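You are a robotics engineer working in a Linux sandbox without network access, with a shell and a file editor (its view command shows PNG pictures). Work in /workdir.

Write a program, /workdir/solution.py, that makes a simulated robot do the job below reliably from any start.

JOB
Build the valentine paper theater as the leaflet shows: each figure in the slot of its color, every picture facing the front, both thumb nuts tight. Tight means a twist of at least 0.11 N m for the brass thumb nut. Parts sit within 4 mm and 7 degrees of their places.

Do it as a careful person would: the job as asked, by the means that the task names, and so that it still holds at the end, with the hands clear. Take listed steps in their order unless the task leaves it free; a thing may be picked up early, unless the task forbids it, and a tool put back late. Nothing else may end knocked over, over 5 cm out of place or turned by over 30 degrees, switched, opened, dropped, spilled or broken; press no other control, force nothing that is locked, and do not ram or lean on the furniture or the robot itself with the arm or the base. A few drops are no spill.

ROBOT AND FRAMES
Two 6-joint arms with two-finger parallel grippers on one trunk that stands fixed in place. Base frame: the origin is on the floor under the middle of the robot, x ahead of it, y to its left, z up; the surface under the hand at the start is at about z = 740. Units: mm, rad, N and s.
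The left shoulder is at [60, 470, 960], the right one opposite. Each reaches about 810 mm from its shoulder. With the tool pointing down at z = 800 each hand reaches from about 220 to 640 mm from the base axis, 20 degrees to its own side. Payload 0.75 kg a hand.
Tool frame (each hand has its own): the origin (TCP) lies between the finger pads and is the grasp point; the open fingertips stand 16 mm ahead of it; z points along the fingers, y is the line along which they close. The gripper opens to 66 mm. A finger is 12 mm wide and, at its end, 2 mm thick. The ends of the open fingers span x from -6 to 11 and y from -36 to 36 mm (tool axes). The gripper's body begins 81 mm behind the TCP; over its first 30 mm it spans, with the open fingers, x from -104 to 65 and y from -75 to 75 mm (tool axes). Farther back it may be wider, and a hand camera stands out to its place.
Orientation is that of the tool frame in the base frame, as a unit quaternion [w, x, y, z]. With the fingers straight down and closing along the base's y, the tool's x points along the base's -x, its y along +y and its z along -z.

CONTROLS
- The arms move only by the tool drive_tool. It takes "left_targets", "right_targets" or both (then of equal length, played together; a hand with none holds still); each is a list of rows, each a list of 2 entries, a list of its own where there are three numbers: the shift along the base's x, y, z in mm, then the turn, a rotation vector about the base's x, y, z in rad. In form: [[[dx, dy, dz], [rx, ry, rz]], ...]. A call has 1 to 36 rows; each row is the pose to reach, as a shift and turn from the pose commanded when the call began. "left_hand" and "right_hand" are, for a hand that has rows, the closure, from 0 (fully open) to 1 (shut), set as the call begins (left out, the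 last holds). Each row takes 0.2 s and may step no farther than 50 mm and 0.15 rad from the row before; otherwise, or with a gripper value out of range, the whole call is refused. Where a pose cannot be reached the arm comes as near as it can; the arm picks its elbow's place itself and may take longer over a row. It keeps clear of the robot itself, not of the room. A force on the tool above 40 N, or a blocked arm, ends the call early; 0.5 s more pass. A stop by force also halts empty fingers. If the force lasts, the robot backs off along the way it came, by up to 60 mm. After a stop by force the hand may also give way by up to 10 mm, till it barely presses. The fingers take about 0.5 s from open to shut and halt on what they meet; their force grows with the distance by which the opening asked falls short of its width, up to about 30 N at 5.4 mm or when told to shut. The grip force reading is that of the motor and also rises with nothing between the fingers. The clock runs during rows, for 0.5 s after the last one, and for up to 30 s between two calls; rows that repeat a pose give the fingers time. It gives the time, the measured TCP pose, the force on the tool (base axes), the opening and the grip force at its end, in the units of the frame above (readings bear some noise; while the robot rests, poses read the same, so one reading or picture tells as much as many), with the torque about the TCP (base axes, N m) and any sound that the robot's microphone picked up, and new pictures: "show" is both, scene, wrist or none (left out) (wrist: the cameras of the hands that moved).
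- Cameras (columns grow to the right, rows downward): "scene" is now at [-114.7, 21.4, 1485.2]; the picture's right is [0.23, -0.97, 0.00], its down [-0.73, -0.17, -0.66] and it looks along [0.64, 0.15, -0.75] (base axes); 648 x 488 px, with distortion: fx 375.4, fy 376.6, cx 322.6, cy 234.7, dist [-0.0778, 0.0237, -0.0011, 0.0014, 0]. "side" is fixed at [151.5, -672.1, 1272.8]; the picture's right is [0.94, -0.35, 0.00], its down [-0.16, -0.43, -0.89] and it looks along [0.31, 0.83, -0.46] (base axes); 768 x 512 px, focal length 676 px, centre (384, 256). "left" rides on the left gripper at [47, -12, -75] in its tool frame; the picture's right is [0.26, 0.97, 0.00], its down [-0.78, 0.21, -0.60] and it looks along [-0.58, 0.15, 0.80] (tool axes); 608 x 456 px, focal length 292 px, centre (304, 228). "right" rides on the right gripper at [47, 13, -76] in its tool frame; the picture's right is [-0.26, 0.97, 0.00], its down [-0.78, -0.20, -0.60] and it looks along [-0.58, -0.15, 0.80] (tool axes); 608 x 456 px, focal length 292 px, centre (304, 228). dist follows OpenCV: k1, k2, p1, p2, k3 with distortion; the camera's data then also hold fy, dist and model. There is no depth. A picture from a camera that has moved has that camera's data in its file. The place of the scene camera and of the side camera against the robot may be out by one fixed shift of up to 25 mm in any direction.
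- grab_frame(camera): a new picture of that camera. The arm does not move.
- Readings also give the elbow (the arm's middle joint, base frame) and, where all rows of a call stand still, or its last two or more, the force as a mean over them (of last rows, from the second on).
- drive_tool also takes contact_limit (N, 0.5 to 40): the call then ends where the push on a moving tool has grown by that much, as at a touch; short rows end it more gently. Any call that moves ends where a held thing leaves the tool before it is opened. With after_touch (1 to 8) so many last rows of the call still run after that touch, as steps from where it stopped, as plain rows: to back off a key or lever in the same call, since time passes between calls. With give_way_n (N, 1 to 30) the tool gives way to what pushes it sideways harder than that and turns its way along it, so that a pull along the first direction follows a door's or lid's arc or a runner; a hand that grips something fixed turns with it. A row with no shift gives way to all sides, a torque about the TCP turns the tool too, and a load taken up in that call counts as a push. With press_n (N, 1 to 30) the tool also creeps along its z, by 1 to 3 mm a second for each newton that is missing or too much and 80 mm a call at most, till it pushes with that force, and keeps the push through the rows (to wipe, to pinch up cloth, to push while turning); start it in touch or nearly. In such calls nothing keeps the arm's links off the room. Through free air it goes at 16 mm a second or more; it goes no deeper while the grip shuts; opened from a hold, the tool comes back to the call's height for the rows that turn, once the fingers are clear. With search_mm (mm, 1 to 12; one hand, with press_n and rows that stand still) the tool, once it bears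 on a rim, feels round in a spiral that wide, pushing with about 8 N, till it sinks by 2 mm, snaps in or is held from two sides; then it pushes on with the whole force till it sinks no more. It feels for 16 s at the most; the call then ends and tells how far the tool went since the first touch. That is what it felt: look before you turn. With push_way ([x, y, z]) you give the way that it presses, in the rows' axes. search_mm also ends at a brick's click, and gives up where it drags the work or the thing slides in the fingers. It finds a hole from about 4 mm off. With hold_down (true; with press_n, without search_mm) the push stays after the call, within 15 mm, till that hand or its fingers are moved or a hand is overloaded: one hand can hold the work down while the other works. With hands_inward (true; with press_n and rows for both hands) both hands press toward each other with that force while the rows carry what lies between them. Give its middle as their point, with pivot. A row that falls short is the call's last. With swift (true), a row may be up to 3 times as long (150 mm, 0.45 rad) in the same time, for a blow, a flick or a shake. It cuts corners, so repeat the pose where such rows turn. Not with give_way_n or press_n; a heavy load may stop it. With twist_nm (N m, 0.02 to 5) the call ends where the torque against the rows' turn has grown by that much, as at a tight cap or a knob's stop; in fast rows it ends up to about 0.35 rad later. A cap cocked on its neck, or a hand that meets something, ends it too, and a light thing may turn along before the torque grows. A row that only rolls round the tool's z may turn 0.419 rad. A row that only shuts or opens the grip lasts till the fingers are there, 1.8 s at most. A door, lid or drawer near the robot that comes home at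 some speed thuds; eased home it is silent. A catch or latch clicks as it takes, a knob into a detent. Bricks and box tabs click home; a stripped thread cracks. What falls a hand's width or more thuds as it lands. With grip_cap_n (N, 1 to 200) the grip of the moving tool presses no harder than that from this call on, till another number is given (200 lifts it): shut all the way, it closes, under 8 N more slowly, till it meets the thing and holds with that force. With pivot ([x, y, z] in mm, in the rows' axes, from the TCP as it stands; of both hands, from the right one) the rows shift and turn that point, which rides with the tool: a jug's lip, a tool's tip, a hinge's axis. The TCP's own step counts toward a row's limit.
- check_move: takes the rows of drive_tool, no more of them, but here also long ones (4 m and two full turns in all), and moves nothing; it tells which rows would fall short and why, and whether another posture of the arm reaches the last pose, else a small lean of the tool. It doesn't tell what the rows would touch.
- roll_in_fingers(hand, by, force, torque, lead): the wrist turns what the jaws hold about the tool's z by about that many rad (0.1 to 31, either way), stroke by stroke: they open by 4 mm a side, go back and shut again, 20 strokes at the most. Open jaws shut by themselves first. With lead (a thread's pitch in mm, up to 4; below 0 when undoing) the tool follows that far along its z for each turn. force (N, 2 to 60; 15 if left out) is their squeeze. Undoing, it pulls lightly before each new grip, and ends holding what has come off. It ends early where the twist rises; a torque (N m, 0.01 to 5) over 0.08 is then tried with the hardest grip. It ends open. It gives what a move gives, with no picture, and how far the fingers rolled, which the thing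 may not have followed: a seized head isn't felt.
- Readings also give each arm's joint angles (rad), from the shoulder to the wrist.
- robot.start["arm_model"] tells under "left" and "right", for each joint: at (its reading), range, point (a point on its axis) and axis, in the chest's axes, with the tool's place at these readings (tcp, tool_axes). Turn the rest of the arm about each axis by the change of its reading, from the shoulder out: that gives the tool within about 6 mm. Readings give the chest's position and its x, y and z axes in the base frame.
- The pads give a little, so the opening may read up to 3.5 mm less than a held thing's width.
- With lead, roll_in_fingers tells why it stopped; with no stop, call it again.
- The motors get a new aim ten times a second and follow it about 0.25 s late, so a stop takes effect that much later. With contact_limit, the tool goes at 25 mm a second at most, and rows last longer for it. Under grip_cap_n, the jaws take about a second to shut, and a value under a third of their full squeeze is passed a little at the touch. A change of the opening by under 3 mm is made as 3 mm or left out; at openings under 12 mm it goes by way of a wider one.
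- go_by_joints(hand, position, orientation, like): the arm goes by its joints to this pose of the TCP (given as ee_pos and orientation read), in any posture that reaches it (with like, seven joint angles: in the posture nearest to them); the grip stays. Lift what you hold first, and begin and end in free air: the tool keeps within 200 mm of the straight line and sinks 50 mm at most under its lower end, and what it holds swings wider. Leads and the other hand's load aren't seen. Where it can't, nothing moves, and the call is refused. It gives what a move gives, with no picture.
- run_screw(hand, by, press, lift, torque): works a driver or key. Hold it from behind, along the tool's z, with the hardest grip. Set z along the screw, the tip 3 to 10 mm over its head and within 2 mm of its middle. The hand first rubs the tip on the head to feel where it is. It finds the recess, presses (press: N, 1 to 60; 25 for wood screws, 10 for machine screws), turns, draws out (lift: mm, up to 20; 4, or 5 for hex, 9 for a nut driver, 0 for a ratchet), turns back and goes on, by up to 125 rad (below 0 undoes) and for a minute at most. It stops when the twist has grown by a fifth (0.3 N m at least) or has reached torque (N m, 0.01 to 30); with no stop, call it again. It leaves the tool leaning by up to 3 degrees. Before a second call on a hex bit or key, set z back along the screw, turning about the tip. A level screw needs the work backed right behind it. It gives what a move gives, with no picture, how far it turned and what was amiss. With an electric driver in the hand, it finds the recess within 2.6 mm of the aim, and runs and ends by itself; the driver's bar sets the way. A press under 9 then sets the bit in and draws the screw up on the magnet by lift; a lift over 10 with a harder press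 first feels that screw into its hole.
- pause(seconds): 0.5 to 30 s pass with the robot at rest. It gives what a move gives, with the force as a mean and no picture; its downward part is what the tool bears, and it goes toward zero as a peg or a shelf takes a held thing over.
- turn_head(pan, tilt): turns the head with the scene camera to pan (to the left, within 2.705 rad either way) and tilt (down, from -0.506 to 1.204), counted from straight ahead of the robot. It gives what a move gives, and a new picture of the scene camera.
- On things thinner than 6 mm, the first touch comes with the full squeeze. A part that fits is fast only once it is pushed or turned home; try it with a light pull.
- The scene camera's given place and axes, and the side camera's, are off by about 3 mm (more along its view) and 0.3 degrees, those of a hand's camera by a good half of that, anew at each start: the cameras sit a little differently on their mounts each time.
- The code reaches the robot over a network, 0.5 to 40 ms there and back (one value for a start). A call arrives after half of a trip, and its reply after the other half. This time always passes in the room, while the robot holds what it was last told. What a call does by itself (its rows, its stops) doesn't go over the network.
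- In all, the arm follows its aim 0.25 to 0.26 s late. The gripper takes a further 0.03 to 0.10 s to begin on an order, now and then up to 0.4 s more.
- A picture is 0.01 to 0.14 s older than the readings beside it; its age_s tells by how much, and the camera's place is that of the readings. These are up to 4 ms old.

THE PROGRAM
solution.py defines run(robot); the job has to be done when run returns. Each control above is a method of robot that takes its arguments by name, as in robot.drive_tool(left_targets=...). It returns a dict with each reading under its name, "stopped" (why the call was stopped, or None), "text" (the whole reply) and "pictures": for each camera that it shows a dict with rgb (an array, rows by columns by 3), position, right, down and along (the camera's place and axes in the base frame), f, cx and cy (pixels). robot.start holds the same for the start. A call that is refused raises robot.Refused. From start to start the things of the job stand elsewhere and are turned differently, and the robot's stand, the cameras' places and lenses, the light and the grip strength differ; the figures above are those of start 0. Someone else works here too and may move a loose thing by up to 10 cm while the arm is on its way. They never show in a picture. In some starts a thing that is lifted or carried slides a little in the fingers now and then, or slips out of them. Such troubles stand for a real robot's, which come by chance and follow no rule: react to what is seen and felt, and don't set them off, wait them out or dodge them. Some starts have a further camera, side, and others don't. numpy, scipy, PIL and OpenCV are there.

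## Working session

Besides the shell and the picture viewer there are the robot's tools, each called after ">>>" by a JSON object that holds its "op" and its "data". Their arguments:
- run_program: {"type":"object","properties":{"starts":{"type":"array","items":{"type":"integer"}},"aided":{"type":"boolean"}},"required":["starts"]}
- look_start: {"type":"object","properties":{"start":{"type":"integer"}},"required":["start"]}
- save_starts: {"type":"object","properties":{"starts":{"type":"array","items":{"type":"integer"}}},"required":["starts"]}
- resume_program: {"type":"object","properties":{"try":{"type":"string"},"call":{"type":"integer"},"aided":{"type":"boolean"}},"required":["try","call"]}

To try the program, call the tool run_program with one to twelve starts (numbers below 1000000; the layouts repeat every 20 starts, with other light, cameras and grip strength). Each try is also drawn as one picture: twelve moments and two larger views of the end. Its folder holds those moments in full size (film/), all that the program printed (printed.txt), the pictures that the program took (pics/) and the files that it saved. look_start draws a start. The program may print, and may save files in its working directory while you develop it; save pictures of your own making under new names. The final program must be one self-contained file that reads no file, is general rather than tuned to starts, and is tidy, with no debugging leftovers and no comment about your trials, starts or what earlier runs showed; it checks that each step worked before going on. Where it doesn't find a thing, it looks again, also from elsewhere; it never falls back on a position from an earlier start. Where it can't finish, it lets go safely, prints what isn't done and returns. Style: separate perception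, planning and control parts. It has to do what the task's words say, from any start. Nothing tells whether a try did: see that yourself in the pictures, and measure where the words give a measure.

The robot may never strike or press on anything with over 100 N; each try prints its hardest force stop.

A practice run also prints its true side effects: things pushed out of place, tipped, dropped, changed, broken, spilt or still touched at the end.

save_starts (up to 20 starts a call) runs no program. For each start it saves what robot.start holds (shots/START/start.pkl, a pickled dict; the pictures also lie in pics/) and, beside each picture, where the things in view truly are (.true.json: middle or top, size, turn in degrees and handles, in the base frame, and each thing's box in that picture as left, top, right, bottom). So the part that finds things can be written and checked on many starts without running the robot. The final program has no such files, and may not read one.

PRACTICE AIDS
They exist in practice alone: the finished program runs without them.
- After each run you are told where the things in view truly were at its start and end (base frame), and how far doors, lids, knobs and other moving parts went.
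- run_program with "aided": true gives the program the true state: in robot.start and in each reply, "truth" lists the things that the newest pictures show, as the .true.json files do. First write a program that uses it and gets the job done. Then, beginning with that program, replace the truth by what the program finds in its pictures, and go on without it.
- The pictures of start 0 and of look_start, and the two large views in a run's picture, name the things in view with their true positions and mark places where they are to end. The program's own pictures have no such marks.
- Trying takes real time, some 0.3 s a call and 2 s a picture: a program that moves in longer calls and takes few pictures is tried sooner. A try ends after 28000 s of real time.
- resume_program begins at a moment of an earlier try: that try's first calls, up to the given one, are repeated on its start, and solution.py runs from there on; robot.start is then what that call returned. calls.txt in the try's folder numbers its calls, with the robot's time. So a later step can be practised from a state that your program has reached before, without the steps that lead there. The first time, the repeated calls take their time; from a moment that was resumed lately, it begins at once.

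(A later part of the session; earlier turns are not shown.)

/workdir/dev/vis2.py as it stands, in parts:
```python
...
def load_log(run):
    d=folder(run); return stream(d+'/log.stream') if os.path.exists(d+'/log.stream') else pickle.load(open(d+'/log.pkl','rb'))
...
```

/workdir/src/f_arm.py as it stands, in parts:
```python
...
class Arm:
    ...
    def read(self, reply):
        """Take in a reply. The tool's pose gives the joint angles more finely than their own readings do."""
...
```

```bash
cd /workdir; cat src/c_kit.py src/d_vision.py
```

```text
# ============================================================================
# The kit: what its parts look like, where the board holds them and where the
# leaflet puts them. The world frame is the board's: x away from the robot,
# y to its left, z the height over the floor.
# ============================================================================

TABLE_TOP, BOARD_TOP, STAGE_TOP = 740.0, 748.0, 764.0
BOARD_SIZE, STAGE_SIZE, ROOF_SIZE = (320, 720), (116, 172), (52, 172)
STAGE_HOME = (41, 0, STAGE_TOP)
CARD, TAB, TAPER = 3.0, 10.0, 1.4
FLAT_WIDTH, FLAT_HEIGHT = 139.0, 118.0
WALL_MIDDLE, WALL_APART, WALL_HEIGHT, WALL_TAB = 4.0, 71.0, 119.0, 12.0
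STUD_APART, STUD_HEIGHT = 73.5, 18.0
ROOF_PLATE, ROOF_HEIGHT = 8.0, 20.0
NUT_WIDTH, NUT_HEIGHT, NUT_COLLAR = 24.7, 12.0, 3.0

WHITE, DARK, BRASS = (200, 190, 183), (62, 45, 28), (190, 140, 45)
WOOD, WOOD_SIDE, MAT, TABLE = (195, 158, 110), (165, 128, 88), (110, 125, 160), (170, 135, 100)
CARD_BACK, CARD_BORDER = (140, 110, 85), (215, 210, 215)

FOOT = [(-11, 15), (-11, 10), (-8, 10), (-8, 0), (8, 0), (8, 10), (11, 10), (11, 15)]
HEART = [(0, 50), (6, 58.5), (12, 61.5), (18, 61), (24.5, 57), (27, 49), (26, 42), (20, 33), (11.5, 24), (14, 15),
         (15, 14), (15, 10), (12, 10), (12, 0)]
FLOWERS = [(16, 14.1), (9.7, 13.3), (12.1, 18.8), (12.7, 26.3), (8.2, 21.9), (5.8, 28.7), (3.9, 19.3), (1.5, 18.1), (-1, 20.3),
           (-5.4, 17.3), (-9.8, 14.8), (-7.8, 24.1), (-21.2, 19.8), (-21.1, 16.3), (-25.2, 18.3)]

# name: (stand, stand's length, outline, colour of the face, colour of the tab, coloured areas)
CUT_OUTS = {
    "mail box": ((-105, -235), 28, FOOT + mirrored([(2.5, 15), (2.5, 38.5), (9, 38.5), (9, 54), (6, 58)]),
                 CARD_BORDER, (60, 105, 55),
                 [(mirrored([(8.2, 39.3), (8.2, 53.5), (5.5, 57)]), (125, 140, 120)),
                  (mirrored([(1.6, 16), (1.6, 39)]), (160, 110, 95)),
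                  (mirrored([(7.5, 12), (6.5, 14.5), (2.5, 16)]), (95, 135, 80))]),
    "lamb": ((-105, 235), 28,
             FOOT + [(5.5, 15), (5.5, 29), (8.8, 29.5), (8.8, 48), (6, 50), (9.5, 54), (8.5, 57), (9.5, 61), (6, 65),
                     (2, 64), (-3, 67), (-7, 65), (-11, 62), (-9, 57), (-9.5, 54), (-6, 50), (-8.8, 48), (-8.8, 29.5),
                     (-5.5, 29), (-5.5, 15)], CARD_BORDER, (65, 100, 155),
             [(mirrored([(8, 30.5), (7, 41), (8.3, 46), (4.5, 49.3)]), (95, 130, 160)),
              (mirrored([(4.3, 19.5), (4.3, 30)]), (170, 135, 120)),
              (mirrored([(3, 49.8), (8.3, 54), (6, 59)]), (180, 150, 135))]),
    "bear": ((-70, -310), 28,
             FOOT + [(5, 15), (4.5, 28), (9, 29), (9, 38), (12.5, 45), (9, 55), (7, 59), (11, 64), (8, 72), (-1, 73),
                     (-4, 76.5), (-9, 74), (-9, 68), (-11, 64), (-7.5, 59), (-9.5, 55), (-13.5, 45), (-10, 38),
                     (-10, 29), (-6.5, 28), (-6.5, 15)], CARD_BORDER, (115, 55, 85),
             [([(7.5, 30), (7.5, 39), (11.3, 45), (7.5, 55), (-8, 55), (-12, 45), (-8.5, 39), (-8.5, 30)], (205, 125, 150)),
              (rectangle((-1, 24), (8, 7)), (190, 95, 110)),
              ([(7, 66), (7, 71), (-2, 72), (-5, 75), (-8.5, 73), (-7.5, 66)], (190, 80, 110))]),
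    "puppy": ((-70, 310), 28,
              FOOT + [(7.5, 16), (7.5, 28), (11.5, 35), (12, 52), (9, 60), (7, 62), (9, 70), (5, 78), (0, 79.5), (-7, 77),
                      (-10.5, 70), (-9.5, 61), (-13.5, 54), (-12, 46), (-13.5, 40), (-11, 32), (-8, 28), (-8.5, 16)],
              CARD_BORDER, (75, 70, 80),
              [([(6.5, 29.5), (10.5, 36), (10.7, 52), (8, 59.5), (-8, 60), (-12.3, 53), (-9, 45), (-8.5, 30)], (135, 130, 135)),
               (rectangle((-0.5, 21), (13, 16)), (70, 62, 72)),
               ([(6, 62), (7.5, 70), (4, 77), (-6, 76.5), (-9.3, 69), (-8, 62)], (125, 105, 100))]),
    "heart": ((-70, 155), 36, mirrored(HEART), (175, 150, 95), (115, 108, 100),
              [(mirrored([(0, 48.5), (7, 56), (14, 58.5), (21, 56), (24, 49), (23.5, 44), (18, 36), (0, 16)]), (160, 50, 70))]),
    "bush": ((-70, -155), 42,
             [(-27.4, 10), (-15, 10), (-15, 0), (15, 0), (15, 10)] + arc((19, 15.7), 9.7, -36, 103) + arc((7, 22), 10.5, 18, 140)
             + arc((-8, 21), 10.5, 47, 165) + arc((-20, 15), 9, 77, 214),
             (60, 100, 68), (115, 108, 100), [(circle(centre, 5.1, 10), (150, 135, 65)) for centre in FLOWERS]),
}

# name: (place on the stage, colour round the slot)
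FIGURE_SLOTS = {"mail box": ((-20, 43), (85, 145, 80)), "lamb": ((28, -2), (90, 130, 190)),
                "bear": ((4, 20), (210, 110, 150)), "puppy": ((4, -20), (110, 98, 98))}
BUSH_SLOT = (-48, -30)

# name: (stand, groove in the walls, colour, half of the window)
FLATS = {"blue flat": ((130, -272), 36, (120, 160, 205), []),
         "green flat": ((30, 272), 12, (105, 140, 95), [(46, 6), (46, 52), (43, 65), (36, 76), (24, 83.5), (0, 86)]),
         "pink flat": ((30, -272), -12, (215, 145, 180), [(51, 6), (51, 55), (44, 78), (35, 86), (18, 93), (0, 95)]),
         "red flat": ((130, 272), -36, (160, 55, 65), [(57.5, 6), (58.5, 40), (56, 65), (46, 87), (30, 99), (0, 103.5)])}
WALL_STAND = (75, 148)
BATTEN = (-100, 45)


def table_shape():
    shape = Shape().face(lift(rectangle((100, 0), (700, 1500)), 2, TABLE_TOP), TABLE, edges=False)
    leaflet = [((190, -320, TABLE_TOP), (450, 320, 850)), ((220, -320, TABLE_TOP), (450, 320, 1050))]
    shape.boxes += [((-250, -750, 700), (450, 750, TABLE_TOP))] + leaflet
    return shape.finish()


def board_shape():
    shape = Shape().box((0, 0), BOARD_SIZE, TABLE_TOP, BOARD_TOP, WOOD_SIDE, WOOD)
    shape.paint(rectangle((0, 0), np.subtract(BOARD_SIZE, 2)), BOARD_TOP, MAT)
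    stands = [(stand, (19, length), 761.7, (3.6, length - 11.4)) for stand, length, *_ in CUT_OUTS.values()]
    stands += [(stand, (19, 150.6), 764.7, (3.8, 139.6)) for stand, *_ in FLATS.values()]
    for side in (1, -1):
        stands.append((np.multiply(WALL_STAND, (1, side)), (72, 22), 762.8, (60.6, 6.5)))
        shape.box(np.multiply(BATTEN, (1, side)), (40, 10), BOARD_TOP, BOARD_TOP + 8, WOOD_SIDE, WOOD)
    for centre, size, top, slot in stands:
        shape.box(centre, size, BOARD_TOP, top, WOOD_SIDE, WOOD).paint(rectangle(centre, slot), top, DARK)
    return shape.finish()


def stage_shape():
    """Its origin is the middle of its top."""
    shape = Shape().box((0, 0), STAGE_SIZE, BOARD_TOP - STAGE_TOP, 0, (150, 110, 70), (200, 165, 115))
    shape.paint(rectangle((0, -8), (STAGE_SIZE[1], 16)), -STAGE_SIZE[0] / 2, (200, 85, 115), axis=0, facing=-1)
    for centre, colour in FIGURE_SLOTS.values():
        shape.paint(rectangle(centre, (13, 26)), 0, colour).paint(rectangle(centre, (3.4, 16.5)), 0, DARK, 2)
    for side in (1, -1):
        shape.paint(rectangle((WALL_MIDDLE, side * WALL_APART), (60.5, 6.4)), 0, DARK)
    return shape.paint(rectangle(BUSH_SLOT, (3.4, 30.6)), 0, DARK).finish()


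def cut_out_shape(outline, colour, tab_colour, areas):
    """Its origin is the middle of its tab's tapered end; the picture faces -x."""
    width = 2 * max(y for y, z in outline if z == 0)
    shape = Shape().prism([(y, max(z, TAPER)) for y, z in outline], 0, -CARD / 2, CARD / 2, WHITE, colour, CARD_BACK, smooth=True)
    end, root = lift(rectangle((0, 0), (CARD - TAPER, width - TAPER)), 2, 0), lift(rectangle((0, 0), (CARD, width)), 2, TAPER)
    for k in range(4):
        shape.face([end[k - 1], end[k], root[k], root[k - 1]], tab_colour)
    for area, area_colour in areas + [(rectangle((0, (TAB + TAPER) / 2), (width, TAB - TAPER)), tab_colour)]:
        shape.paint(area, -CARD / 2, area_colour, axis=0, facing=-1)
    return shape.finish()


def flat_shape(colour, window):
    """Its origin is the middle of its lower edge; the picture faces -x."""
    half = FLAT_WIDTH / 2
    outline = mirrored([(0, FLAT_HEIGHT), (half, FLAT_HEIGHT), (half, 0)] + ([(0.01, 0), (0.01, 6)] + window if window else []))
    shape = Shape().prism(outline, 0, -CARD / 2, CARD / 2, np.multiply(colour, 1.05), colour, CARD_BACK, smooth=True)
    if not window:
        shape.paint(rectangle((0, 10), (FLAT_WIDTH, 20)), -CARD / 2, (105, 145, 95), axis=0, facing=-1)
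    return shape.finish(lambda points: (np.abs(points[:, 1]) > half - 0.1) | (points[:, 2] % FLAT_HEIGHT < 0.1))


def wall_shape():
    """Its origin is the middle of its lower face, the tab hangs below; the grooves face -y."""
    outline = [(48, 6), (-48, 6), (-48, -6)]
    for x in (-36, -12, 12, 36):
        outline += [(x - 1.8, -6), (x - 1.8, -1), (x + 1.8, -1), (x + 1.8, -6)]
    shape = Shape().prism(outline + [(48, -6)], 2, 0, WALL_HEIGHT, WHITE)
    for k, (corners, normal, _, layer) in enumerate(shape.faces):
        if corners[:, 1].max() == -1:
            shape.faces[k] = (corners, normal, np.array([100.0, 92.0, 88.0]), layer)
    shape.box((0, 0), (60, 6), -WALL_TAB, 0, WHITE)
    stud = circle((0, STUD_APART - WALL_APART), 5, 10)
    return shape.prism(stud, 2, WALL_HEIGHT, WALL_HEIGHT + STUD_HEIGHT, BRASS, smooth=True).finish()


def roof_shape():
    """Its origin is the middle of its lower face."""
    shape = Shape().box((0, 0), ROOF_SIZE, 0, ROOF_PLATE, WHITE)
    shape.box((0, 0), (16, 44), ROOF_PLATE, ROOF_HEIGHT, (185, 150, 70), (190, 155, 80))
    for side in (1, -1):
        shape.paint(circle((0, side * STUD_APART), 8, 12), ROOF_PLATE, (90, 85, 85))
    return shape.paint(rectangle((0, 0), (3.5, 24.6)), ROOF_HEIGHT, DARK).finish()


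def nut_shape():
    """Its origin is the middle of its lower face."""
    shape = Shape(shiny=True).prism(circle((0, 0), NUT_WIDTH, 20), 2, NUT_COLLAR, NUT_HEIGHT, (150, 110, 40), None, BRASS, smooth=True)
    shape.prism(circle((0, 0), 14, 12), 2, 0, NUT_COLLAR, (120, 88, 32), smooth=True)
    return shape.paint(circle((0, 0), 6.6, 12), NUT_HEIGHT, (60, 45, 25)).finish()


def finger_shape(side):
    """The end of one finger with the jaws shut, in the tool frame."""
    tip = np.array([(-1.53, 0, 16.73), (8.63, 0, 16.73), (8.28, 2.17, 16.73), (-3.01, 2.17, 16.73)])
    base = np.array([(-15.23, 3.71, -22), (-0.3, 3.71, -22), (16.18, 18.67, -22), (-15.23, 18.67, -22)])
    tip, base = ((corners * (1, side, 1))[::side] for corners in (tip, base))
    shape = Shape().face(tip, (30, 30, 30))
    for k in range(4):
        n = (k + 1) % 4
        shape.face([base[k], base[n], tip[n], tip[k]], (30, 30, 30), edges=[False, True, True, True])
    return shape.finish()




# ============================================================================
# Perception: drawing the model into a camera and fitting it to the edges seen
# ============================================================================

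OPPONENT = np.array([[0.25, 0.25, 0.25], [0.7, 0.0, -0.7], [-0.45, 0.9, -0.45]], np.float32)


def given_pose(picture):
    axes = np.array([picture["right"], picture["down"], picture["along"]], float).T
    return pose(picture["position"], turn(turn_vector(axes)))


class View:
    """A picture without lens distortion, and the pose believed for its camera."""

    def __init__(self, picture, camera):
        self.camera, self.pose = camera, camera.pose
        self.f, self.centre = float(picture["f"]), np.array([picture["cx"], picture["cy"]], float) - 0.5
        rgb = np.ascontiguousarray(picture["rgb"])
        if picture.get("dist") is not None:
            lens = np.array([[self.f, 0, self.centre[0]], [0, picture.get("fy", self.f), self.centre[1]], [0, 0, 1]])
            plain = lens.copy()
            plain[1, 1] = self.f
            rgb = cv2.undistort(rgb, lens, np.array(picture["dist"], float), None, plain)
        self.rgb = rgb
        self.height, self.width = rgb.shape[:2]
        self.channels = cv2.GaussianBlur(rgb.astype(np.float32) @ OPPONENT.T, (0, 0), 0.6)
        self.robot = self.robot_mask()

    def robot_mask(self):
        """The large, nearly black areas: fingers and arms."""
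        smooth = cv2.blur(self.rgb, (3, 3)).astype(np.float32)
        bright = smooth.max(2)
        limit = 0.4 * np.percentile(bright, 90)
        dark = (bright < limit) & (smooth[..., 0] - smooth[..., 2] < 0.2 * limit)
        dark = cv2.morphologyEx(dark.astype(np.uint8), cv2.MORPH_OPEN, np.ones((7, 7), np.uint8))
        return cv2.dilate(dark, np.ones((7, 7), np.uint8)) > 0

    def pixels(self, in_camera):
        return self.f * in_camera[..., :2] / np.maximum(in_camera[..., 2:], 1e-3) + self.centre

    def project(self, points):
        return self.pixels(apply(inverse(self.pose), points))

    def on_level(self, pixels, height):
        rays = np.c_[(np.atleast_2d(pixels) - self.centre) / self.f, np.ones(len(np.atleast_2d(pixels)))]
        rays = rays @ self.pose[:3, :3].T
        return self.pose[:3, 3] + rays * ((height - self.pose[2, 3]) / rays[:, 2:])

    def inside(self, pixels, margin=2):
        return ((pixels >= margin) & (pixels < np.array([self.width, self.height]) - 1 - margin)).all(-1)


def look_up(image, pixels):
    index = np.rint(pixels).astype(int)
    return image[np.clip(index[..., 1], 0, image.shape[0] - 1), np.clip(index[..., 0], 0, image.shape[1] - 1)]


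def interpolate(image, pixels):
    pixels = pixels.astype(np.float32)
    return cv2.remap(image, pixels[..., 0], pixels[..., 1], cv2.INTER_CUBIC, borderMode=cv2.BORDER_REPLICATE)


def clip_near(corners, near=8.0):
    kept = []
    for a, b in zip(corners, np.roll(corners, -1, 0)):
        if a[2] >= near:
            kept.append(a)
        if (a[2] >= near) != (b[2] >= near):
            kept.append(a + (b - a) * (near - a[2]) / (b[2] - a[2]))
    return np.array(kept)


class Drawing:
    """The bodies as a camera would see them: at each pixel the number of a face, and its colour."""

    def __init__(self, view, bodies):
        size = np.array([view.width, view.height])
        self.nearness = np.zeros((view.height, view.width), np.float32)
        self.face = np.zeros((view.height, view.width), np.int32)
        self.first = {}
        colours = [np.array([[130.0, 118.0, 110.0]])]
        to_camera = inverse(view.pose)
        for body in bodies:
            shape, frame = body.shape, to_camera @ body.pose
            self.first[body] = first = sum(len(c) for c in colours)
            upward = shape.normals @ body.pose[2, :3]
            colours.append(shape.colours * (0.68 + 0.32 * upward[:, None]))
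            corners, normals = apply(frame, shape.corners), shape.normals @ frame[:3, :3].T
            offsets = (normals * corners[shape.starts[:-1]]).sum(1)
            for k in np.flatnonzero(offsets < -1e-3):
                own = corners[shape.starts[k]:shape.starts[k + 1]]
                if own[:, 2].min() < 8:
                    own = clip_near(own)
                    if len(own) < 3:
                        continue
                outline = view.pixels(own)
                low = np.clip(np.floor(outline.min(0)), 0, size).astype(int)
                high = np.clip(np.ceil(outline.max(0)) + 1, 0, size).astype(int)
                if (high <= low).any():
                    continue
                mask = np.zeros((high - low)[::-1], np.uint8)
                cv2.fillPoly(mask, [np.rint((outline - low) * 16).astype(np.int32)], 1, shift=4)
                plane = normals[k] / offsets[k]
                across, down = ((np.arange(low[i], high[i], dtype=np.float32) - view.centre[i]) / view.f for i in (0, 1))
                near = np.minimum(plane[0] * across + (plane[1] * down + plane[2])[:, None], 1 / own[:, 2].min())
                near *= 1 + 0.002 * shape.faces[k][3]
                window = np.s_[low[1]:high[1], low[0]:high[0]]
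                front = (mask > 0) & (near > self.nearness[window])
                self.nearness[window][front] = near[front]
                self.face[window][front] = first + k
        self.colours = np.concatenate(colours)
        for body in bodies:
            if body.shape.shiny:
                self.take_colours(view, body)

    def take_colours(self, view, body):
        """Brass looks anything from dark olive to nearly white, so its faces take the picture's colour unless that is blue."""
        own = (self.face >= self.first[body]) & (self.face < self.first[body] + len(body.shape.faces)) & ~view.robot
        faces, rgb = self.face[own], view.rgb[own]
        for face in np.flatnonzero(np.bincount(faces) > 5):
            colour = np.median(rgb[faces == face], 0)
            if colour[1] > colour[2]:
                self.colours[face] = colour


class Edges:
    """The visible outline points of some bodies, each with the image edges found near it."""

    CANDIDATES = 4

    def __init__(self, view, drawing, bodies, spacing=3.0):
        self.view = view
        found = [self.visible(drawing, body, spacing) for body in bodies]
        self.body = np.concatenate([np.full(len(f[0]), k) for k, f in enumerate(found)])
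        self.index, self.point, self.pixel, self.normal, self.contrast = (np.concatenate(part) for part in zip(*found))
        self.offset, self.strength = np.zeros((2, len(self.pixel), self.CANDIDATES))

    def visible(self, drawing, body, spacing):
        view, samples = self.view, body.shape.samples
        frame = inverse(view.pose) @ body.pose
        points = apply(frame, samples[:, :3])
        pixel = view.pixels(points)
        index = np.flatnonzero((points[:, 2] > 15) & view.inside(pixel, 4))
        samples, points, pixel = samples[index], points[index], pixel[index]
        inward, tangent = (view.pixels(points + 0.1 * samples[:, k:k + 3] @ frame[:3, :3].T) - pixel for k in (3, 6))
        normal = unit(np.c_[-tangent[:, 1], tangent[:, 0]])
        normal *= -np.sign((normal * inward).sum(1, keepdims=True))
        inner, outer = pixel - 1.3 * normal, pixel + 1.6 * normal
        own, other = look_up(drawing.face, inner), look_up(drawing.face, outer)
        contrast = (drawing.colours[other] - drawing.colours[own]) @ OPPONENT.T
        keep = ((own == drawing.first[body] + samples[:, 9]) & (np.linalg.norm(contrast, axis=1) > 14)
                & (look_up(drawing.nearness, outer) * points[:, 2] < 1.06) & ~look_up(view.robot, pixel))
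        keep = np.flatnonzero(keep)
        cells = np.floor(pixel[keep] / spacing).astype(int) @ [1, 4096]
        keep = keep[np.unique(cells, return_index=True)[1]]
        return index[keep], apply(body.pose, samples[keep, :3]), pixel[keep], normal[keep], contrast[keep]

    def search(self, reach):
        """Along each normal, the strongest colour steps that go the way the model expects."""
        along = np.arange(-np.ceil(reach) - 2, reach + 2.6, 0.5)
        line = self.pixel[:, None] + along[None, :, None] * self.normal[:, None]
        sideways = np.c_[-self.normal[:, 1], self.normal[:, 0]][:, None]
        profile = sum(interpolate(self.view.channels, line + s * sideways) for s in (-1, 0, 1)) / 3
        slope = (profile[:, 2:] - profile[:, :-2])
        size = np.linalg.norm(self.contrast, axis=1)[:, None]
        response = np.einsum("nsc,nc->ns", slope, self.contrast) / size
        match = np.clip(response / (np.linalg.norm(slope, axis=2) + 1e-6), 0, 1)
        usable = self.view.inside(line[:, 1:-1]) & ~look_up(self.view.robot, line[:, 1:-1])
        before, here, after = response[:, :-2], response[:, 1:-1], response[:, 2:]
        peak = (here > before) & (here >= after) & (here > 2.0) & usable[:, 1:-1]
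        strength = np.where(peak, np.clip(here / (0.17 * size + 2), 0, 1) ** 2 * match[:, 1:-1] ** 3, 0)
        offset = along[2:-2] + 0.25 * (before - after) / np.minimum(before - 2 * here + after, -1e-6)
        best = np.argsort(-strength, 1)[:, :self.CANDIDATES]
        self.strength = np.take_along_axis(strength, best, 1)
        self.offset = np.where(self.strength > 0, np.take_along_axis(offset, best, 1), 0)

    def slopes(self):
        """For each point, the pixels that it moves along its normal for each unit of a small motion in the world."""
        points = apply(inverse(self.view.pose), self.point)
        depth = points[:, 2:]
        gradient = np.c_[self.normal, -(self.normal * points[:, :2]).sum(1, keepdims=True) / depth] * self.view.f / depth
        gradient = gradient @ self.view.pose[:3, :3].T
        return np.c_[gradient, np.cross(self.point, gradient)]

    def best_guess(self, slopes, reach, count=3000):
        """Of many random values of the unknowns, the one that brings the most points onto image edges."""
        rng = np.random.default_rng(0)
        some = rng.permutation(len(slopes))[:300]
        _, size, ways = np.linalg.svd(slopes[some], full_matrices=False)
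        ways = ways[size > 0.5 * np.sqrt(len(some))]
        effect = (slopes[some] @ ways.T).astype(np.float32)
        offset, strength = self.offset[some].astype(np.float32), self.strength[some].astype(np.float32)
        values = np.zeros(len(ways))
        for shrink in (1.1, 0.4, 0.15):
            width = max(1.5, reach * shrink / 6)
            trials = (values + shrink * rng.normal(size=(count, len(ways))) * (np.arange(count) > 0)[:, None]).astype(np.float32)
            moved = trials @ effect.T
            score = np.zeros_like(moved)
            for k in range(self.CANDIDATES):
                np.maximum(score, strength[:, k] / (1 + ((offset[:, k] - moved) / width) ** 2), out=score)
            values = trials[np.argmax(score.sum(1) - 0.3 * (trials ** 2).sum(1))]
        return values @ ways, width

    def solve(self, slopes, centre, reach, guess):
        """The likeliest unknowns (each a priori normal about `centre`), their information and each point's agreement."""
        values, width = self.best_guess(slopes, reach) if guess else (np.zeros(len(centre)), max(reach / 3, 0.8))
        for width in np.r_[np.geomspace(width, 0.7, 6), 0.7, 0.7]:
            miss = self.offset - (slopes @ values)[:, None]
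            share = self.strength * np.exp(-0.5 * (miss / width) ** 2)
            share /= share.sum(1, keepdims=True) + 0.08
            weight = share / (1.4 * width) ** 2
            information = slopes.T @ (slopes * weight.sum(1, keepdims=True)) + np.eye(len(values))
            values = values + np.linalg.solve(information, slopes.T @ (weight * miss).sum(1) + centre - values)
        return values, information, share.sum(1)
```

```bash
cd /workdir; cat src/a_math.py src/e_belief.py src/f_arm.py; cat dev/rec.py
```

```text
from collections import namedtuple

import cv2
import numpy as np
from scipy.sparse.csgraph import dijkstra
from scipy.spatial import cKDTree
from scipy.spatial.transform import Rotation


# ============================================================================
# Poses: 4 x 4 matrices, lengths in mm
# ============================================================================

EX, EY, EZ = np.eye(3)
DEG = np.pi / 180


def crossing(vector):
    x, y, z = vector
    return np.array([[0.0, -z, y], [z, 0.0, -x], [-y, x, 0.0]])


def turn(vector):
    angle = np.sqrt(np.dot(vector, vector)) + 1e-15
    across = crossing(vector) / angle
    return np.eye(3) + np.sin(angle) * across + (1 - np.cos(angle)) * across @ across


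def turn_vector(matrix):
    return Rotation.from_matrix(matrix[:3, :3]).as_rotvec()


def pose(position=(0, 0, 0), rotation=None):
    result = np.eye(4)
    result[:3, 3] = position
    if rotation is not None:
        result[:3, :3] = rotation
    return result


def inverse(frame):
    return pose(-frame[:3, :3].T @ frame[:3, 3], frame[:3, :3].T)


def apply(frame, points):
    return np.asarray(points, float) @ frame[:3, :3].T + frame[:3, 3]


def step(six):
    """The pose for a shift (first three) and a rotation vector (last three)."""
    return pose(six[:3], turn(six[3:]))


def as_six(frame):
    return np.r_[frame[:3, 3], turn_vector(frame)]


def adjoint(frame):
    """Takes a small step given in `frame` to the same motion given outside it."""
    rotation = frame[:3, :3]
    return np.block([[rotation, crossing(frame[:3, 3]) @ rotation], [np.zeros((3, 3)), rotation]])


def shifted(frame, shift):
    return pose(shift) @ frame


def turned(frame, vector, about=None):
    about = frame[:3, 3] if about is None else np.asarray(about, float)
    return pose(about, turn(vector)) @ pose(-about) @ frame


def between(start, end, part):
    return pose(start[:3, 3] + part * (end[:3, 3] - start[:3, 3]),
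                turn(part * turn_vector(end @ inverse(start))) @ start[:3, :3])


def apart(one, other):
    """The distance and the angle between two poses."""
    return np.linalg.norm(one[:3, 3] - other[:3, 3]), np.linalg.norm(turn_vector(inverse(one) @ other))


def distance(one, other, radius=100):
    """About how far a point this far out moves from one pose to the other."""
    return np.dot(apart(one, other), (1, radius))


def along(way, spacing=12):
    """Poses spaced evenly along the straight lines between these."""
    return way[:1] + [between(start, end, part) for start, end in zip(way, way[1:])
                      for part in np.linspace(0, 1, int(distance(start, end) / spacing) + 2)[1:]]


def unit(vector):
    return np.asarray(vector, float) / (np.linalg.norm(vector, axis=-1, keepdims=True) + 1e-12)


def heading(frame):
    return np.arctan2(frame[1, 0], frame[0, 0])


def wrapped(angle, period=2 * np.pi):
    return (angle + period / 2) % period - period / 2


# ============================================================================
# Perception: one Kalman filter over the poses of all things and the arms' errors
# ============================================================================

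class Belief:
    MODEL_ERROR = np.array([0.12, 0.12, 0.12, 0.0015, 0.0015, 0.0015])

    def __init__(self):
        self.members = []
        self.covariance = np.zeros((0, 0))

    def join(self, member, spread):
        size = len(self.covariance)
        self.members.append(member)
        self.covariance = np.pad(self.covariance, (0, len(spread)))
        self.covariance[size:, size:] = np.diag(np.square(spread))
        return slice(size, size + len(spread))

    def transform(self, place, rows):
        """Replace the errors at `place` by these combinations of all errors."""
        self.covariance[place] = rows @ self.covariance
        self.covariance[:, place] = self.covariance @ rows.T

    def snapshot(self):
        return self.covariance.copy(), [member.state.copy() for member in self.members]

    def restore(self, snapshot):
        self.covariance = snapshot[0].copy()
        for member, state in zip(self.members, snapshot[1]):
            member.state = state.copy()

    def fit(self, view, bodies, drawn):
        """Correct the belief by the outlines of `bodies` in a picture that shows `drawn`.

        Returns for each body the number of its outline points in view and the part of them that agree.
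        """
        variance, axes = np.linalg.eigh(self.covariance)
        root = axes[:, variance > 1e-12] * np.sqrt(variance[variance > 1e-12])
        count = root.shape[1]
        applied, reach, rounds = np.zeros(count), None, 0
        while reach is None or reach > 3 or rounds < 2:
            view.pose = view.camera.pose
            edges = Edges(view, Drawing(view, drawn), bodies)
            if len(edges.pixel) < 8:
                return {body: (0, 0.0) for body in bodies}
            moves, camera = edges.slopes(), view.camera.motions()
            slopes = np.zeros((len(moves), count + 6 * len(bodies)))
            for k, body in enumerate(bodies):
                own = edges.body == k
                slopes[own, :count] = moves[own] @ ((body.motions() - camera) @ root)
                slopes[own, count + 6 * k:count + 6 * k + 6] = moves[own] @ adjoint(body.pose) * self.MODEL_ERROR
            if reach is None:
                reach = np.clip(3 * np.percentile(np.linalg.norm(slopes, axis=1), 90), 3, 70)
            else:
                reach = max(3, reach / 3.5)
            edges.search(reach)
            values, information, agrees = edges.solve(slopes, np.r_[-applied, np.zeros(6 * len(bodies))], reach,
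                                                         guess=rounds == 0 and reach > 4)
            change = root @ values[:count]
            for member in self.members:
                member.correct(change[member.place])
            applied += values[:count]
            rounds += 1
        view.pose = view.camera.pose
        self.covariance = root @ np.linalg.inv(information)[:count, :count] @ root.T
        self.last = edges, agrees, applied  # dev
        counts, sums = (np.bincount(edges.body, weights, len(bodies)) for weights in (None, agrees))
        return dict(zip(bodies, zip(counts, sums / np.maximum(counts, 1))))


def agreement(seen):
    """Of all the outline points that a fit reports, the part that agrees with the picture."""
    return sum(count * share for count, share in seen.values()) / (sum(count for count, _ in seen.values()) + 5)


def six_spreads(shift, degrees):
    return np.r_[np.broadcast_to(shift, 3), np.broadcast_to(degrees, 3) * DEG]


class Body:
    """A rigid thing whose pose is kept relative to what carries it."""

    def __init__(self, belief, name, shape, local, parent=None, shift=0.0, degrees=0.0):
        self.belief, self.name, self.shape, self.parent = belief, name, shape, parent
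        self.state = np.array(local, float)
        self.place = belief.join(self, six_spreads(shift, degrees))

    @property
    def pose(self):
        return self.state if self.parent is None else self.parent.pose @ self.state

    def motions(self):
        """Its motion in the world for each unit of each error in the belief."""
        result = np.zeros((6, len(self.belief.covariance))) if self.parent is None else self.parent.motions()
        result[:, self.place] += adjoint(self.pose)
        return result

    def correct(self, change):
        self.state = self.state @ step(change)

    def put(self, parent, local, shift, degrees):
        """Forget where it was and believe it to be at this place."""
        self.parent, self.state = parent, np.array(local, float)
        self.belief.transform(self.place, np.zeros((6, len(self.belief.covariance))))
        self.loosen(shift, degrees)

    def hand_to(self, parent):
        """From now on it moves with `parent`."""
        here, own = self.pose, self.motions()
        self.belief.transform(self.place, adjoint(inverse(here)) @ (own if parent is None else own - parent.motions()))
        self.parent, self.state = parent, here if parent is None else inverse(parent.pose) @ here

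    def rename(self, like):
        """Take one of its turns that look the same for its pose."""
        self.belief.transform(self.place, adjoint(inverse(like)) @ np.eye(len(self.belief.covariance))[self.place])
        self.state = self.state @ like

    def rides_on(self, other):
        return self is other or isinstance(self.parent, Body) and self.parent.rides_on(other)

    def loosen(self, shift, degrees, frame=None):
        """It may have moved by about this much along and about the axes of `frame`, or its own."""
        root = (np.eye(6) if frame is None else adjoint(inverse(self.pose) @ frame)) * six_spreads(shift, degrees)
        self.belief.covariance[self.place, self.place] += root @ root.T

    def spread(self, other=None):
        """How well its pose is known, against another body or the world."""
        rows = adjoint(inverse(self.pose)) @ (self.motions() - (0 if other is None else other.motions()))
        return np.sqrt(np.abs(np.diag(rows @ self.belief.covariance @ rows.T)))


# ============================================================================
# Perception: where an arm truly is, from its motors' readings
# ============================================================================

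SIDES = {"left": 1.0, "right": -1.0}
SHOULDER, UPPER_ARM, FOREARM, HAND = np.array([60.0, 470.0, 960.0]), np.array([59.55, 0.0, 300.0]), 300.0, 199.7
JOINT_LOW, JOINT_HIGH = np.array([[-3.05, -1.81, 0.035, -3.05, -1.83, -3.05], [3.05, 1.22, 3.10, 3.05, 2.19, 3.05]])
WRIST_TO_TOOL = turn(EY * np.pi / 2)
DOWN = np.diag([-1.0, 1.0, -1.0])


def chain(side, joints):
    """The tool's pose in the base frame, with each joint's axis and a point on it."""
    shoulder = SHOULDER * (1, side, 1)
    waist = turn(EZ * -side * joints[0])
    upper = waist @ turn(EY * joints[1])
    elbow = shoulder + upper @ UPPER_ARM
    fore = upper @ turn(EY * (joints[2] - np.pi / 2))
    wrist = elbow + fore[:, 0] * FOREARM
    rolled = fore @ turn(EX * -side * joints[3])
    hand = rolled @ turn(EY * joints[4]) @ turn(EX * -side * joints[5])
    axes = np.array([-side * EZ, waist[:, 1], waist[:, 1], -side * fore[:, 0], rolled[:, 1], -side * hand[:, 0]])
    return pose(wrist + hand[:, 0] * HAND, hand @ WRIST_TO_TOOL), axes, np.array([shoulder, shoulder, elbow, wrist, wrist, wrist])


def joints_for(side, tool):
    """The joint angles for a tool pose in the base frame; out of reach, those of the stretched arm."""
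    wrist = tool[:3, 3] - tool[:3, 2] * HAND - SHOULDER * (1, side, 1)
    upper, bend = np.linalg.norm(UPPER_ARM), np.arctan2(UPPER_ARM[0], UPPER_ARM[2])
    span = min(np.linalg.norm(wrist), upper + FOREARM - 1e-6)
    bearing = np.arctan2(wrist[1], wrist[0])
    shoulder = (np.arctan2(np.hypot(*wrist[:2]), wrist[2]) - bend
                - np.arccos((upper ** 2 + span ** 2 - FOREARM ** 2) / (2 * upper * span)))
    elbow = np.pi + bend - np.arccos((upper ** 2 + FOREARM ** 2 - span ** 2) / (2 * upper * FOREARM))
    rest = (turn(EZ * bearing) @ turn(EY * (shoulder + elbow - np.pi / 2))).T @ tool[:3, :3] @ WRIST_TO_TOOL.T
    return np.array([-side * bearing, shoulder, elbow, -side * np.arctan2(rest[1, 0], -rest[2, 0]),
                     np.arccos(np.clip(rest[0, 0], -1, 1)), -side * np.arctan2(rest[0, 1], rest[0, 2])])


def weight_on(side, joints):
    """Roughly the torque of the arm's weight about each joint, in N m."""
    tool, axes, points = chain(side, joints)
    shoulder, _, elbow, wrist = points[:4]
    masses = [(1, 0.8, shoulder + 0.75 * (elbow - shoulder)), (2, 0.75, (elbow + wrist) / 2),
              (5, 0.8, apply(tool, (-10, 0, 70 - HAND)))]
    return sum(mass * 9.81e-3 * (np.cross(centre - points, -EZ) * axes).sum(1) * (np.arange(6) <= link)
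               for link, mass, centre in masses)


def read_pose(reply, name):
    w, x, y, z = reply[name + "_orientation"]
    return pose(reply[name + "_ee_pos"], Rotation.from_quat([x, y, z, w]).as_matrix())


class Arm:
    """Each joint is off its reading by an offset, a sag under weight, some play and a rest that changes as it moves."""

    SHIFT, OFFSET, SAG, PLAY, REST = slice(0, 3), slice(3, 9), slice(9, 15), slice(15, 21), slice(21, 27)
    REST_SPREAD = np.array([1.5, 1.5, 1.5, 3, 3, 3]) * 1e-3

    def __init__(self, belief, trunk, name, start):
        self.belief, self.trunk, self.name, self.side = belief, trunk, name, SIDES[name]
        self.state = np.zeros(27)
        self.place = belief.join(self, np.r_[3, 3, 3, np.array([20, 15, 15, 55, 35, 55, 0, 1, 2, 6, 6, 0, 1, 1, 1, 2, 2, 2]) * 1e-3,
                                             self.REST_SPREAD])
        self.joints, self.sense = np.delete(start[name + "_joint angles"], 2), np.zeros(6)
        self.read(start)
        mount = inverse(self.reading) @ given_pose(start["pictures"][name])
        self.camera = Body(belief, name + " camera", None, mount, self, 1.5, 0.2)

    def read(self, reply):
        """Take in a reply. The tool's pose gives the joint angles more finely than their own readings do."""
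        reading, joints = read_pose(reply, self.name), np.delete(reply[self.name + "_joint angles"], 2)
        self.opening, self.twist = reply[self.name + "_gripper_width"], reading[:3, 2] @ reply[self.name + "_ft_torque"]
        self.force = np.array(reply[self.name + "_force"])  # dev
        finer = joints_for(self.side, reading)
        joints = np.where(np.abs(finer - joints) < 0.02, finer, joints)
        moved = joints - self.joints
        self.sense = np.clip(self.sense + moved / 0.004, -1, 1)
        kept = np.exp(-np.abs(moved).max() / 0.5)
        rest = np.arange(self.place.start, self.place.stop)[self.REST]
        self.state[self.REST] *= kept
        self.belief.covariance[rest] *= kept
        self.belief.covariance[:, rest] *= kept
        self.belief.covariance[rest, rest] += (1 - kept ** 2) * self.REST_SPREAD ** 2
        self.reading, self.joints, self.weight = reading, joints, weight_on(self.side, joints)
        self.posed = None

    def errors(self, weight, sense):
        return self.state[self.OFFSET] + self.state[self.SAG] * weight + self.state[self.PLAY] * sense + self.state[self.REST]

    @property
    def base(self):
        return self.trunk.pose @ pose(self.state[self.SHIFT])

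    def true_chain(self):
        key = self.state.tobytes()
        if self.posed is None or self.posed[0] != key:
            self.posed = key, chain(self.side, self.joints + self.errors(self.weight, self.sense))
        return self.posed[1]

    @property
    def pose(self):
        return self.base @ self.true_chain()[0]

    def motions(self):
        _, axes, points = self.true_chain()
        turns = np.c_[np.cross(points, axes), axes].T
        result = self.trunk.motions()
        result[:, self.place] += adjoint(self.base) @ np.c_[np.eye(6, 3), turns, turns * self.weight, turns * self.sense, turns]
        return result

    def correct(self, change):
        self.state = self.state + change

    def joints_to_reach(self, tool, sense=None):
        """The readings at which the tool truly has this pose in the world."""
        true = joints_for(self.side, inverse(self.base) @ tool)
        weight = weight_on(self.side, true - self.errors(self.weight, 0))
        return true - self.errors(weight, self.sense if sense is None else sense)

    def pose_at(self, joints):
        return self.base @ chain(self.side, joints + self.errors(weight_on(self.side, joints), self.sense))[0]




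import pickle, time, sys
np.set_printoptions(precision=2, suppress=True, linewidth=220)
class Rec:
    def __init__(s, robot):
        s.robot = robot; s.start = robot.start; s.Refused = robot.Refused; s.count = 0; s.file = open('log.stream', 'wb'); s.add('start', {}, robot.start)
    def add(s, name, kw, r):
        r = dict(r); r['wall'] = time.time(); s.time = r.get("time", s.__dict__.get("time", 0))
        if r.get('pictures'):
            r['pictures'] = {k: {**p, 'rgb': cv2.imencode('.png', np.ascontiguousarray(p['rgb']))[1]} for k, p in r['pictures'].items()}
        pickle.dump((name, kw, r), s.file); s.file.flush(); s.count += 1
        odd = [l for l in r.get('text', '').split('\n') if l and not l.startswith(('left', 'right', 'time', 'chest', 'head', 'taken'))]
        if odd and name != 'start': say('TEXT', odd)
    def __getattr__(s, name):
        f = getattr(s.robot, name)
        def call(**kw):
            r = f(**kw); s.add(name, kw, r); return r
        return call
OUT = open('out.txt', 'w'); KEPT = open('views.stream', 'wb')
def say(*a):
    print(REC.count - 1, *[round(float(x), 2) if isinstance(x, (float, np.floating)) else x for x in a], file=OUT, flush=True)
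def six(p):
    d = as_six(p); return np.r_[d[:3], d[3:] / DEG].round(1)
def keep(view, drawn):
    pickle.dump((REC.count - 1, dict(pose=view.pose, bodies={b.name: b.pose for b in drawn})), KEPT); KEPT.flush()
plain_run = run
def run(robot):
    global REC
    REC = Rec.__new__(Rec); REC.__init__(robot); t = time.process_time(); w = time.time()
    try: globals().get('experiment', plain_run)(REC)
    except Exception:
        import traceback; traceback.print_exc(); traceback.print_exc(file=OUT); OUT.flush()
    finally: say('END cpu', time.process_time() - t, 'sim', REC.time, 'wall', time.time() - w)
```

```bash
cd /workdir; cat dev/ed.py; grep -n -A32 "JOB puppy" runs/025_start100/out.txt | cut -c1-220 | head -60; grep -il "leaves\|slipped\|left the" runs/*/out.txt | head -20
```

```text
def sub(name, old, new, count=1):
    import glob
    path=glob.glob('/workdir/src/'+name+'*.py')[0] if '/' not in name else name
    s=open(path).read(); assert s.count(old)>=1, (path, old[:80]); assert count!=1 or s.count(old)==1, ('many', path, old[:80]); open(path,'w').write(s.replace(old,new))
84:150 JOB puppy left 0.24 tilt 30.0 sweep 0.0 drop 0 skew 0
85-155   approach puppy [117.     0.82] 0.75
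86-157   approach puppy [142.     0.74] 0.74
87-160   closed 1.8 [-0.8  0.2  0.8 -0.2 -0.2 -0. ] [1.3 0.9 4.4]
88-164   lookout [-199.2   -75.62   54.78]
89-167   measure [-2.6 -2.1 20.2 -0.3  0.2  0.1] grip [ 0.3 -0.  -0.4 -0.1 -0.1 -0.1] F [-0.2 -0.4  2. ] [113.    0.6] [130.     0.73] 0.71 0.75
90-170   measure [-2.2 -1.9 13.5  0.   0.2  0.1] grip [ 0.4 -0.1 -0.4 -0.2  0.1 -0. ] F [-2.5  1.2  1.9] [114.    0.6] [121.     0.73] 0.72 0.75
91-171     peck [-0. -0.] [-0.05  0.68 -4.06] [-2.1  1.7  1.7]
92-172      lower 2.44 [0.7  0.63 3.94] [ 0.1 -0.8  1.9]
93-173      lower -1.7 [0.82 0.78 0.07] [-1.7  2.4  4.4]
94-175   measure [ 0.2  0.3 -0.1 -0.2  0.4  0.3] grip [ 0.3 -0.1 -0.2 -0.1  0.  -0.2] F [-1.7  2.4  4.4] [88.    0.58] [81.    0.74] 0.71 0.72
95-179    WIDE puppy 0.44 0.75 [-0.7  0.2  4.1 -4.3  1.7 -0.7]
96-179   left [-0.5  0.3  4.1 -4.1  3.2  0.5] [135.     0.57] [117.     0.78] stage [ -6.1 -26.5 764.    0.    0.  -10.7]
97-179 TROUBLE the puppy does not sit at its place
98-186    stage 0.74 [ -6.1 -26.5 764.    0.    0.  -10.7]
99-186    candidate roof 0.76 1.53 [-152.4    0.3  755.    -1.     0.8    0.3]
100-186    candidate roof 0.58 1.02 [-153.3   26.   755.8   -1.     0.9    0.3]
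101-186    candidate roof 0.57 1.02 [-152.3  -23.8  755.5   -0.7    0.8    0.3]
102-186    candidate left nut 0.97 1.5 [-123.4 -175.1  748.     0.     0.     0. ]
103-186    candidate left nut 0.96 1.56 [-112.3  143.8  748.     0.     0.     0. ]
104-186    candidate left nut 0.36 0.36 [-108. -234.  748.    0.    0.    0.]
105-186    candidate right nut 0.97 1.5 [-123.4 -175.1  748.     0.     0.     0. ]
106-186    candidate right nut 0.41 1.0 [-112.2  144.   748.     0.     0.     0. ]
107-186    candidate right nut 0.36 0.36 [-108. -234.  748.    0.    0.    0.]
108-192 inspect [-0.7  0.1  0.2 -0.3  3.7  0.1] [194.     0.53] [191.     0.57]
109-193 glance [159.     0.81] [120.     0.81] [18.    0.77] [20.    0.69]
110-193 JOB left wall left 0.01 tilt 25.0 sweep 0.0 drop 0 skew 0
111-195   approach left wall [235.     0.54] 0.72
112-197   approach left wall [244.     0.47] 0.72
113-199   closed 11.1 [-1.1  0.3  0.7 -0.2 -0.3 -0.2] [-6.5  3.6  0. ]
114-203   lookout [-123.17 -273.83   77.1 ]
115-206   measure [ 0.5  0.2 23.   0.  -0.1 -0. ] grip [ 0.4  0.  -1.3  0.3 -0.   0.1] F [1.2 0.5 0.3] [375.     0.84] [279.     0.57] 0.75 0.63
116-209   measure [ 0.6  0.2 16.4  0.  -0.1 -0. ] grip [ 0.2  0.1 -1.   0.3  0.1  0.1] F [ 1.2 -1.   2.9] [355.     0.82] [241.     0.48] 0.74 0.63
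runs/018_start18/out.txt
runs/023_start106/out.txt
runs/023_start118/out.txt
```

```bash
cd /workdir; cat dev/vis2.py | head -60; cat > tmp/f.py <<'E'
exec(open('dev/vis2.py').read())
L=load_log('025_start100')
for k in range(172,182):
    n,kw,r=L[k]
    t=[x for x in r.get('truth',[]) if 'puppy' in str(x.get('name'))] if isinstance(r.get('truth'),list) else r.get('truth')
    print(k,n,{a:(np.round(b[-1],1).tolist() if isinstance(b,list) else b) for a,b in kw.items()}, r.get('left_ee_pos'), r.get('left_force'), r.get('left_gripper_width'), t and {a:b for a,b in t[0].items() if a!='box'})
E
python3 tmp/f.py 2>&1 | cut -c1-400
```

```text
import sys,pickle,os,glob,time,json
sys.path.insert(0,'/workdir/dev')
from vis import *
exec(load_src())
np.set_printoptions(precision=2,suppress=True,linewidth=200)
QUIET=True
def say(*a):
    if not QUIET: print(*[round(float(x), 2) if isinstance(x, (float, np.floating)) else x for x in a])
def six(p):
    d = as_six(p); return np.r_[d[:3], d[3:] / DEG].round(1)
def keep(*a): pass
def folder(run): return run if run[0]=='/' else f'/workdir/runs/{run}' if os.path.isdir(f'/workdir/runs/{run}') else glob.glob(f'/workdir/runs/{run}*')[0]
def stream(path):
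    out=[]; f=open(path,'rb')
    try:
        while 1: out.append(pickle.load(f))
    except (EOFError,pickle.UnpicklingError): return out
def load_log(run):
    d=folder(run); return stream(d+'/log.stream') if os.path.exists(d+'/log.stream') else pickle.load(open(d+'/log.pkl','rb'))
def pic(L,k):
    p=dict(list(L[k][2]['pictures'].values())[0]); p['rgb']=cv2.imdecode(p['rgb'],cv2.IMREAD_UNCHANGED); return p
class Cam:
    def __init__(s,p): s.pose=p
class Run:
    def __init__(s,run,views=None):
        s.L=load_log(run); d=folder(run); s.K=dict(stream(views or d+'/views.stream')) if os.path.exists(d+'/views.stream') else pickle.load(open(d+'/views.pkl','rb'))
        st=dict(s.L[0][2]); s.w=World(st); s.B={b.name:b for b in s.w.belief.members if isinstance(b,Body)}
    def view(s,k): return View(pic(s.L,k),Cam(s.K[k]['pose']))
    def shown(s,k,scale=1,at=None,half=80,only=None,dots=True):
        """picture k with the believed outlines; at: body name or world point to crop round"""
        v=s.view(k); P=s.K[k]['bodies']; D=[]
        for n,p in P.items(): b=s.B[n]; b.parent=None; b.state=p; D.append(b)
        E=Edges(v,Drawing(v,D),[b for b in D[1:] if only is None or b.name in only]); E.search(3)
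        ag=(E.strength*np.exp(-0.5*(E.offset/0.8)**2)).sum(1)*3
        if not dots: E.pixel=E.pixel[:0]
        crop=None
        if at is not None:
            c=v.project(P[at][:3,3] if isinstance(at,str) else np.array(at,float)); c=np.clip(c,half,np.array([v.width,v.height])-half).astype(int); crop=(c[0]-half,c[1]-half,c[0]+half,c[1]+half)
        return overlay(v,E,ag,scale,crop,flip='scene' not in s.L[k][2]['pictures'])
172 drive_tool {'left_targets': [[-1.9, -1.7, -4.1], [-0.0, 0.0, -0.0]]} [450.4, 23.8, 827.5] [0.1, -0.8, 1.9] 1.8 {'name': 'puppy figure', 'centre': [454.0, 25.0, 798.0], 'size': [26.0, 3.0, 80.0], 'yaw': -101.0, 'tilt': 0, 'foot_top_z': [758.0, 838.0]}
173 drive_tool {'left_targets': [[-0.2, -0.2, -4.1], [-0.0, 0.0, -0.0]]} [450.6, 23.8, 823.6] [-1.7, 2.4, 4.4] 1.8 {'name': 'puppy figure', 'centre': [455.0, 25.0, 794.0], 'size': [26.0, 3.0, 80.0], 'yaw': -101.0, 'tilt': 1, 'foot_top_z': [754.0, 834.0]}
174 grab_frame {'camera': 'right'} None None None {'name': 'puppy figure', 'centre': [455.0, 25.0, 794.0], 'size': [26.0, 3.0, 80.0], 'yaw': -101.0, 'tilt': 1, 'foot_top_z': [754.0, 834.0]}
175 grab_frame {'camera': 'left'} None None None {'name': 'puppy figure', 'centre': [455.0, 25.0, 794.0], 'size': [26.0, 3.0, 80.0], 'yaw': -101.0, 'tilt': 1, 'foot_top_z': [754.0, 834.0]}
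176 drive_tool {'left_hand': 0.7878787878787878, 'left_targets': [[0.0, 0.0, 0.0], [0.0, 0.0, 0.0]]} [450.7, 23.8, 821.1] [-1.5, 0.4, 1.3] 13.8 {'name': 'puppy figure', 'centre': [456.0, 25.0, 794.0], 'size': [26.0, 3.0, 80.0], 'yaw': -101.0, 'tilt': 4, 'foot_top_z': [754.0, 834.0]}
177 drive_tool {'left_targets': [[7.3, 21.3, 50.3], [-0.0, -0.0, 0.0]]} [455.2, 42.7, 856.1] [7.1, -6.8, -2.3] 13.8 {'name': 'puppy figure', 'centre': [456.0, 25.0, 794.0], 'size': [26.0, 3.0, 80.0], 'yaw': -101.0, 'tilt': 4, 'foot_top_z': [754.0, 834.0]}
178 grab_frame {'camera': 'right'} None None None {'name': 'puppy figure', 'centre': [456.0, 25.0, 794.0], 'size': [26.0, 3.0, 80.0], 'yaw': -101.0, 'tilt': 4, 'foot_top_z': [754.0, 834.0]}
179 grab_frame {'camera': 'left'} None None None {'name': 'puppy figure', 'centre': [456.0, 25.0, 794.0], 'size': [26.0, 3.0, 80.0], 'yaw': -101.0, 'tilt': 4, 'foot_top_z': [754.0, 834.0]}
180 drive_tool {'left_hand': 0.6696969696969697, 'left_targets': [[0.0, 0.0, 0.0], [0.0, 0.0, 0.0]]} [456.1, 45.1, 855.8] [5.2, -5.3, -3.1] 21.9 {'name': 'puppy figure', 'centre': [456.0, 25.0, 794.0], 'size': [26.0, 3.0, 80.0], 'yaw': -101.0, 'tilt': 4, 'foot_top_z': [754.0, 834.0]}
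181 drive_tool {'left_targets': [[3.3, 20.9, 33.5], [0.0, 0.0, 0.0]]} [459.8, 63.2, 891.7] [7.9, -7.8, -2.1] 21.9 {'name': 'puppy figure', 'centre': [456.0, 25.0, 794.0], 'size': [26.0, 3.0, 80.0], 'yaw': -101.0, 'tilt': 4, 'foot_top_z': [754.0, 834.0]}
```

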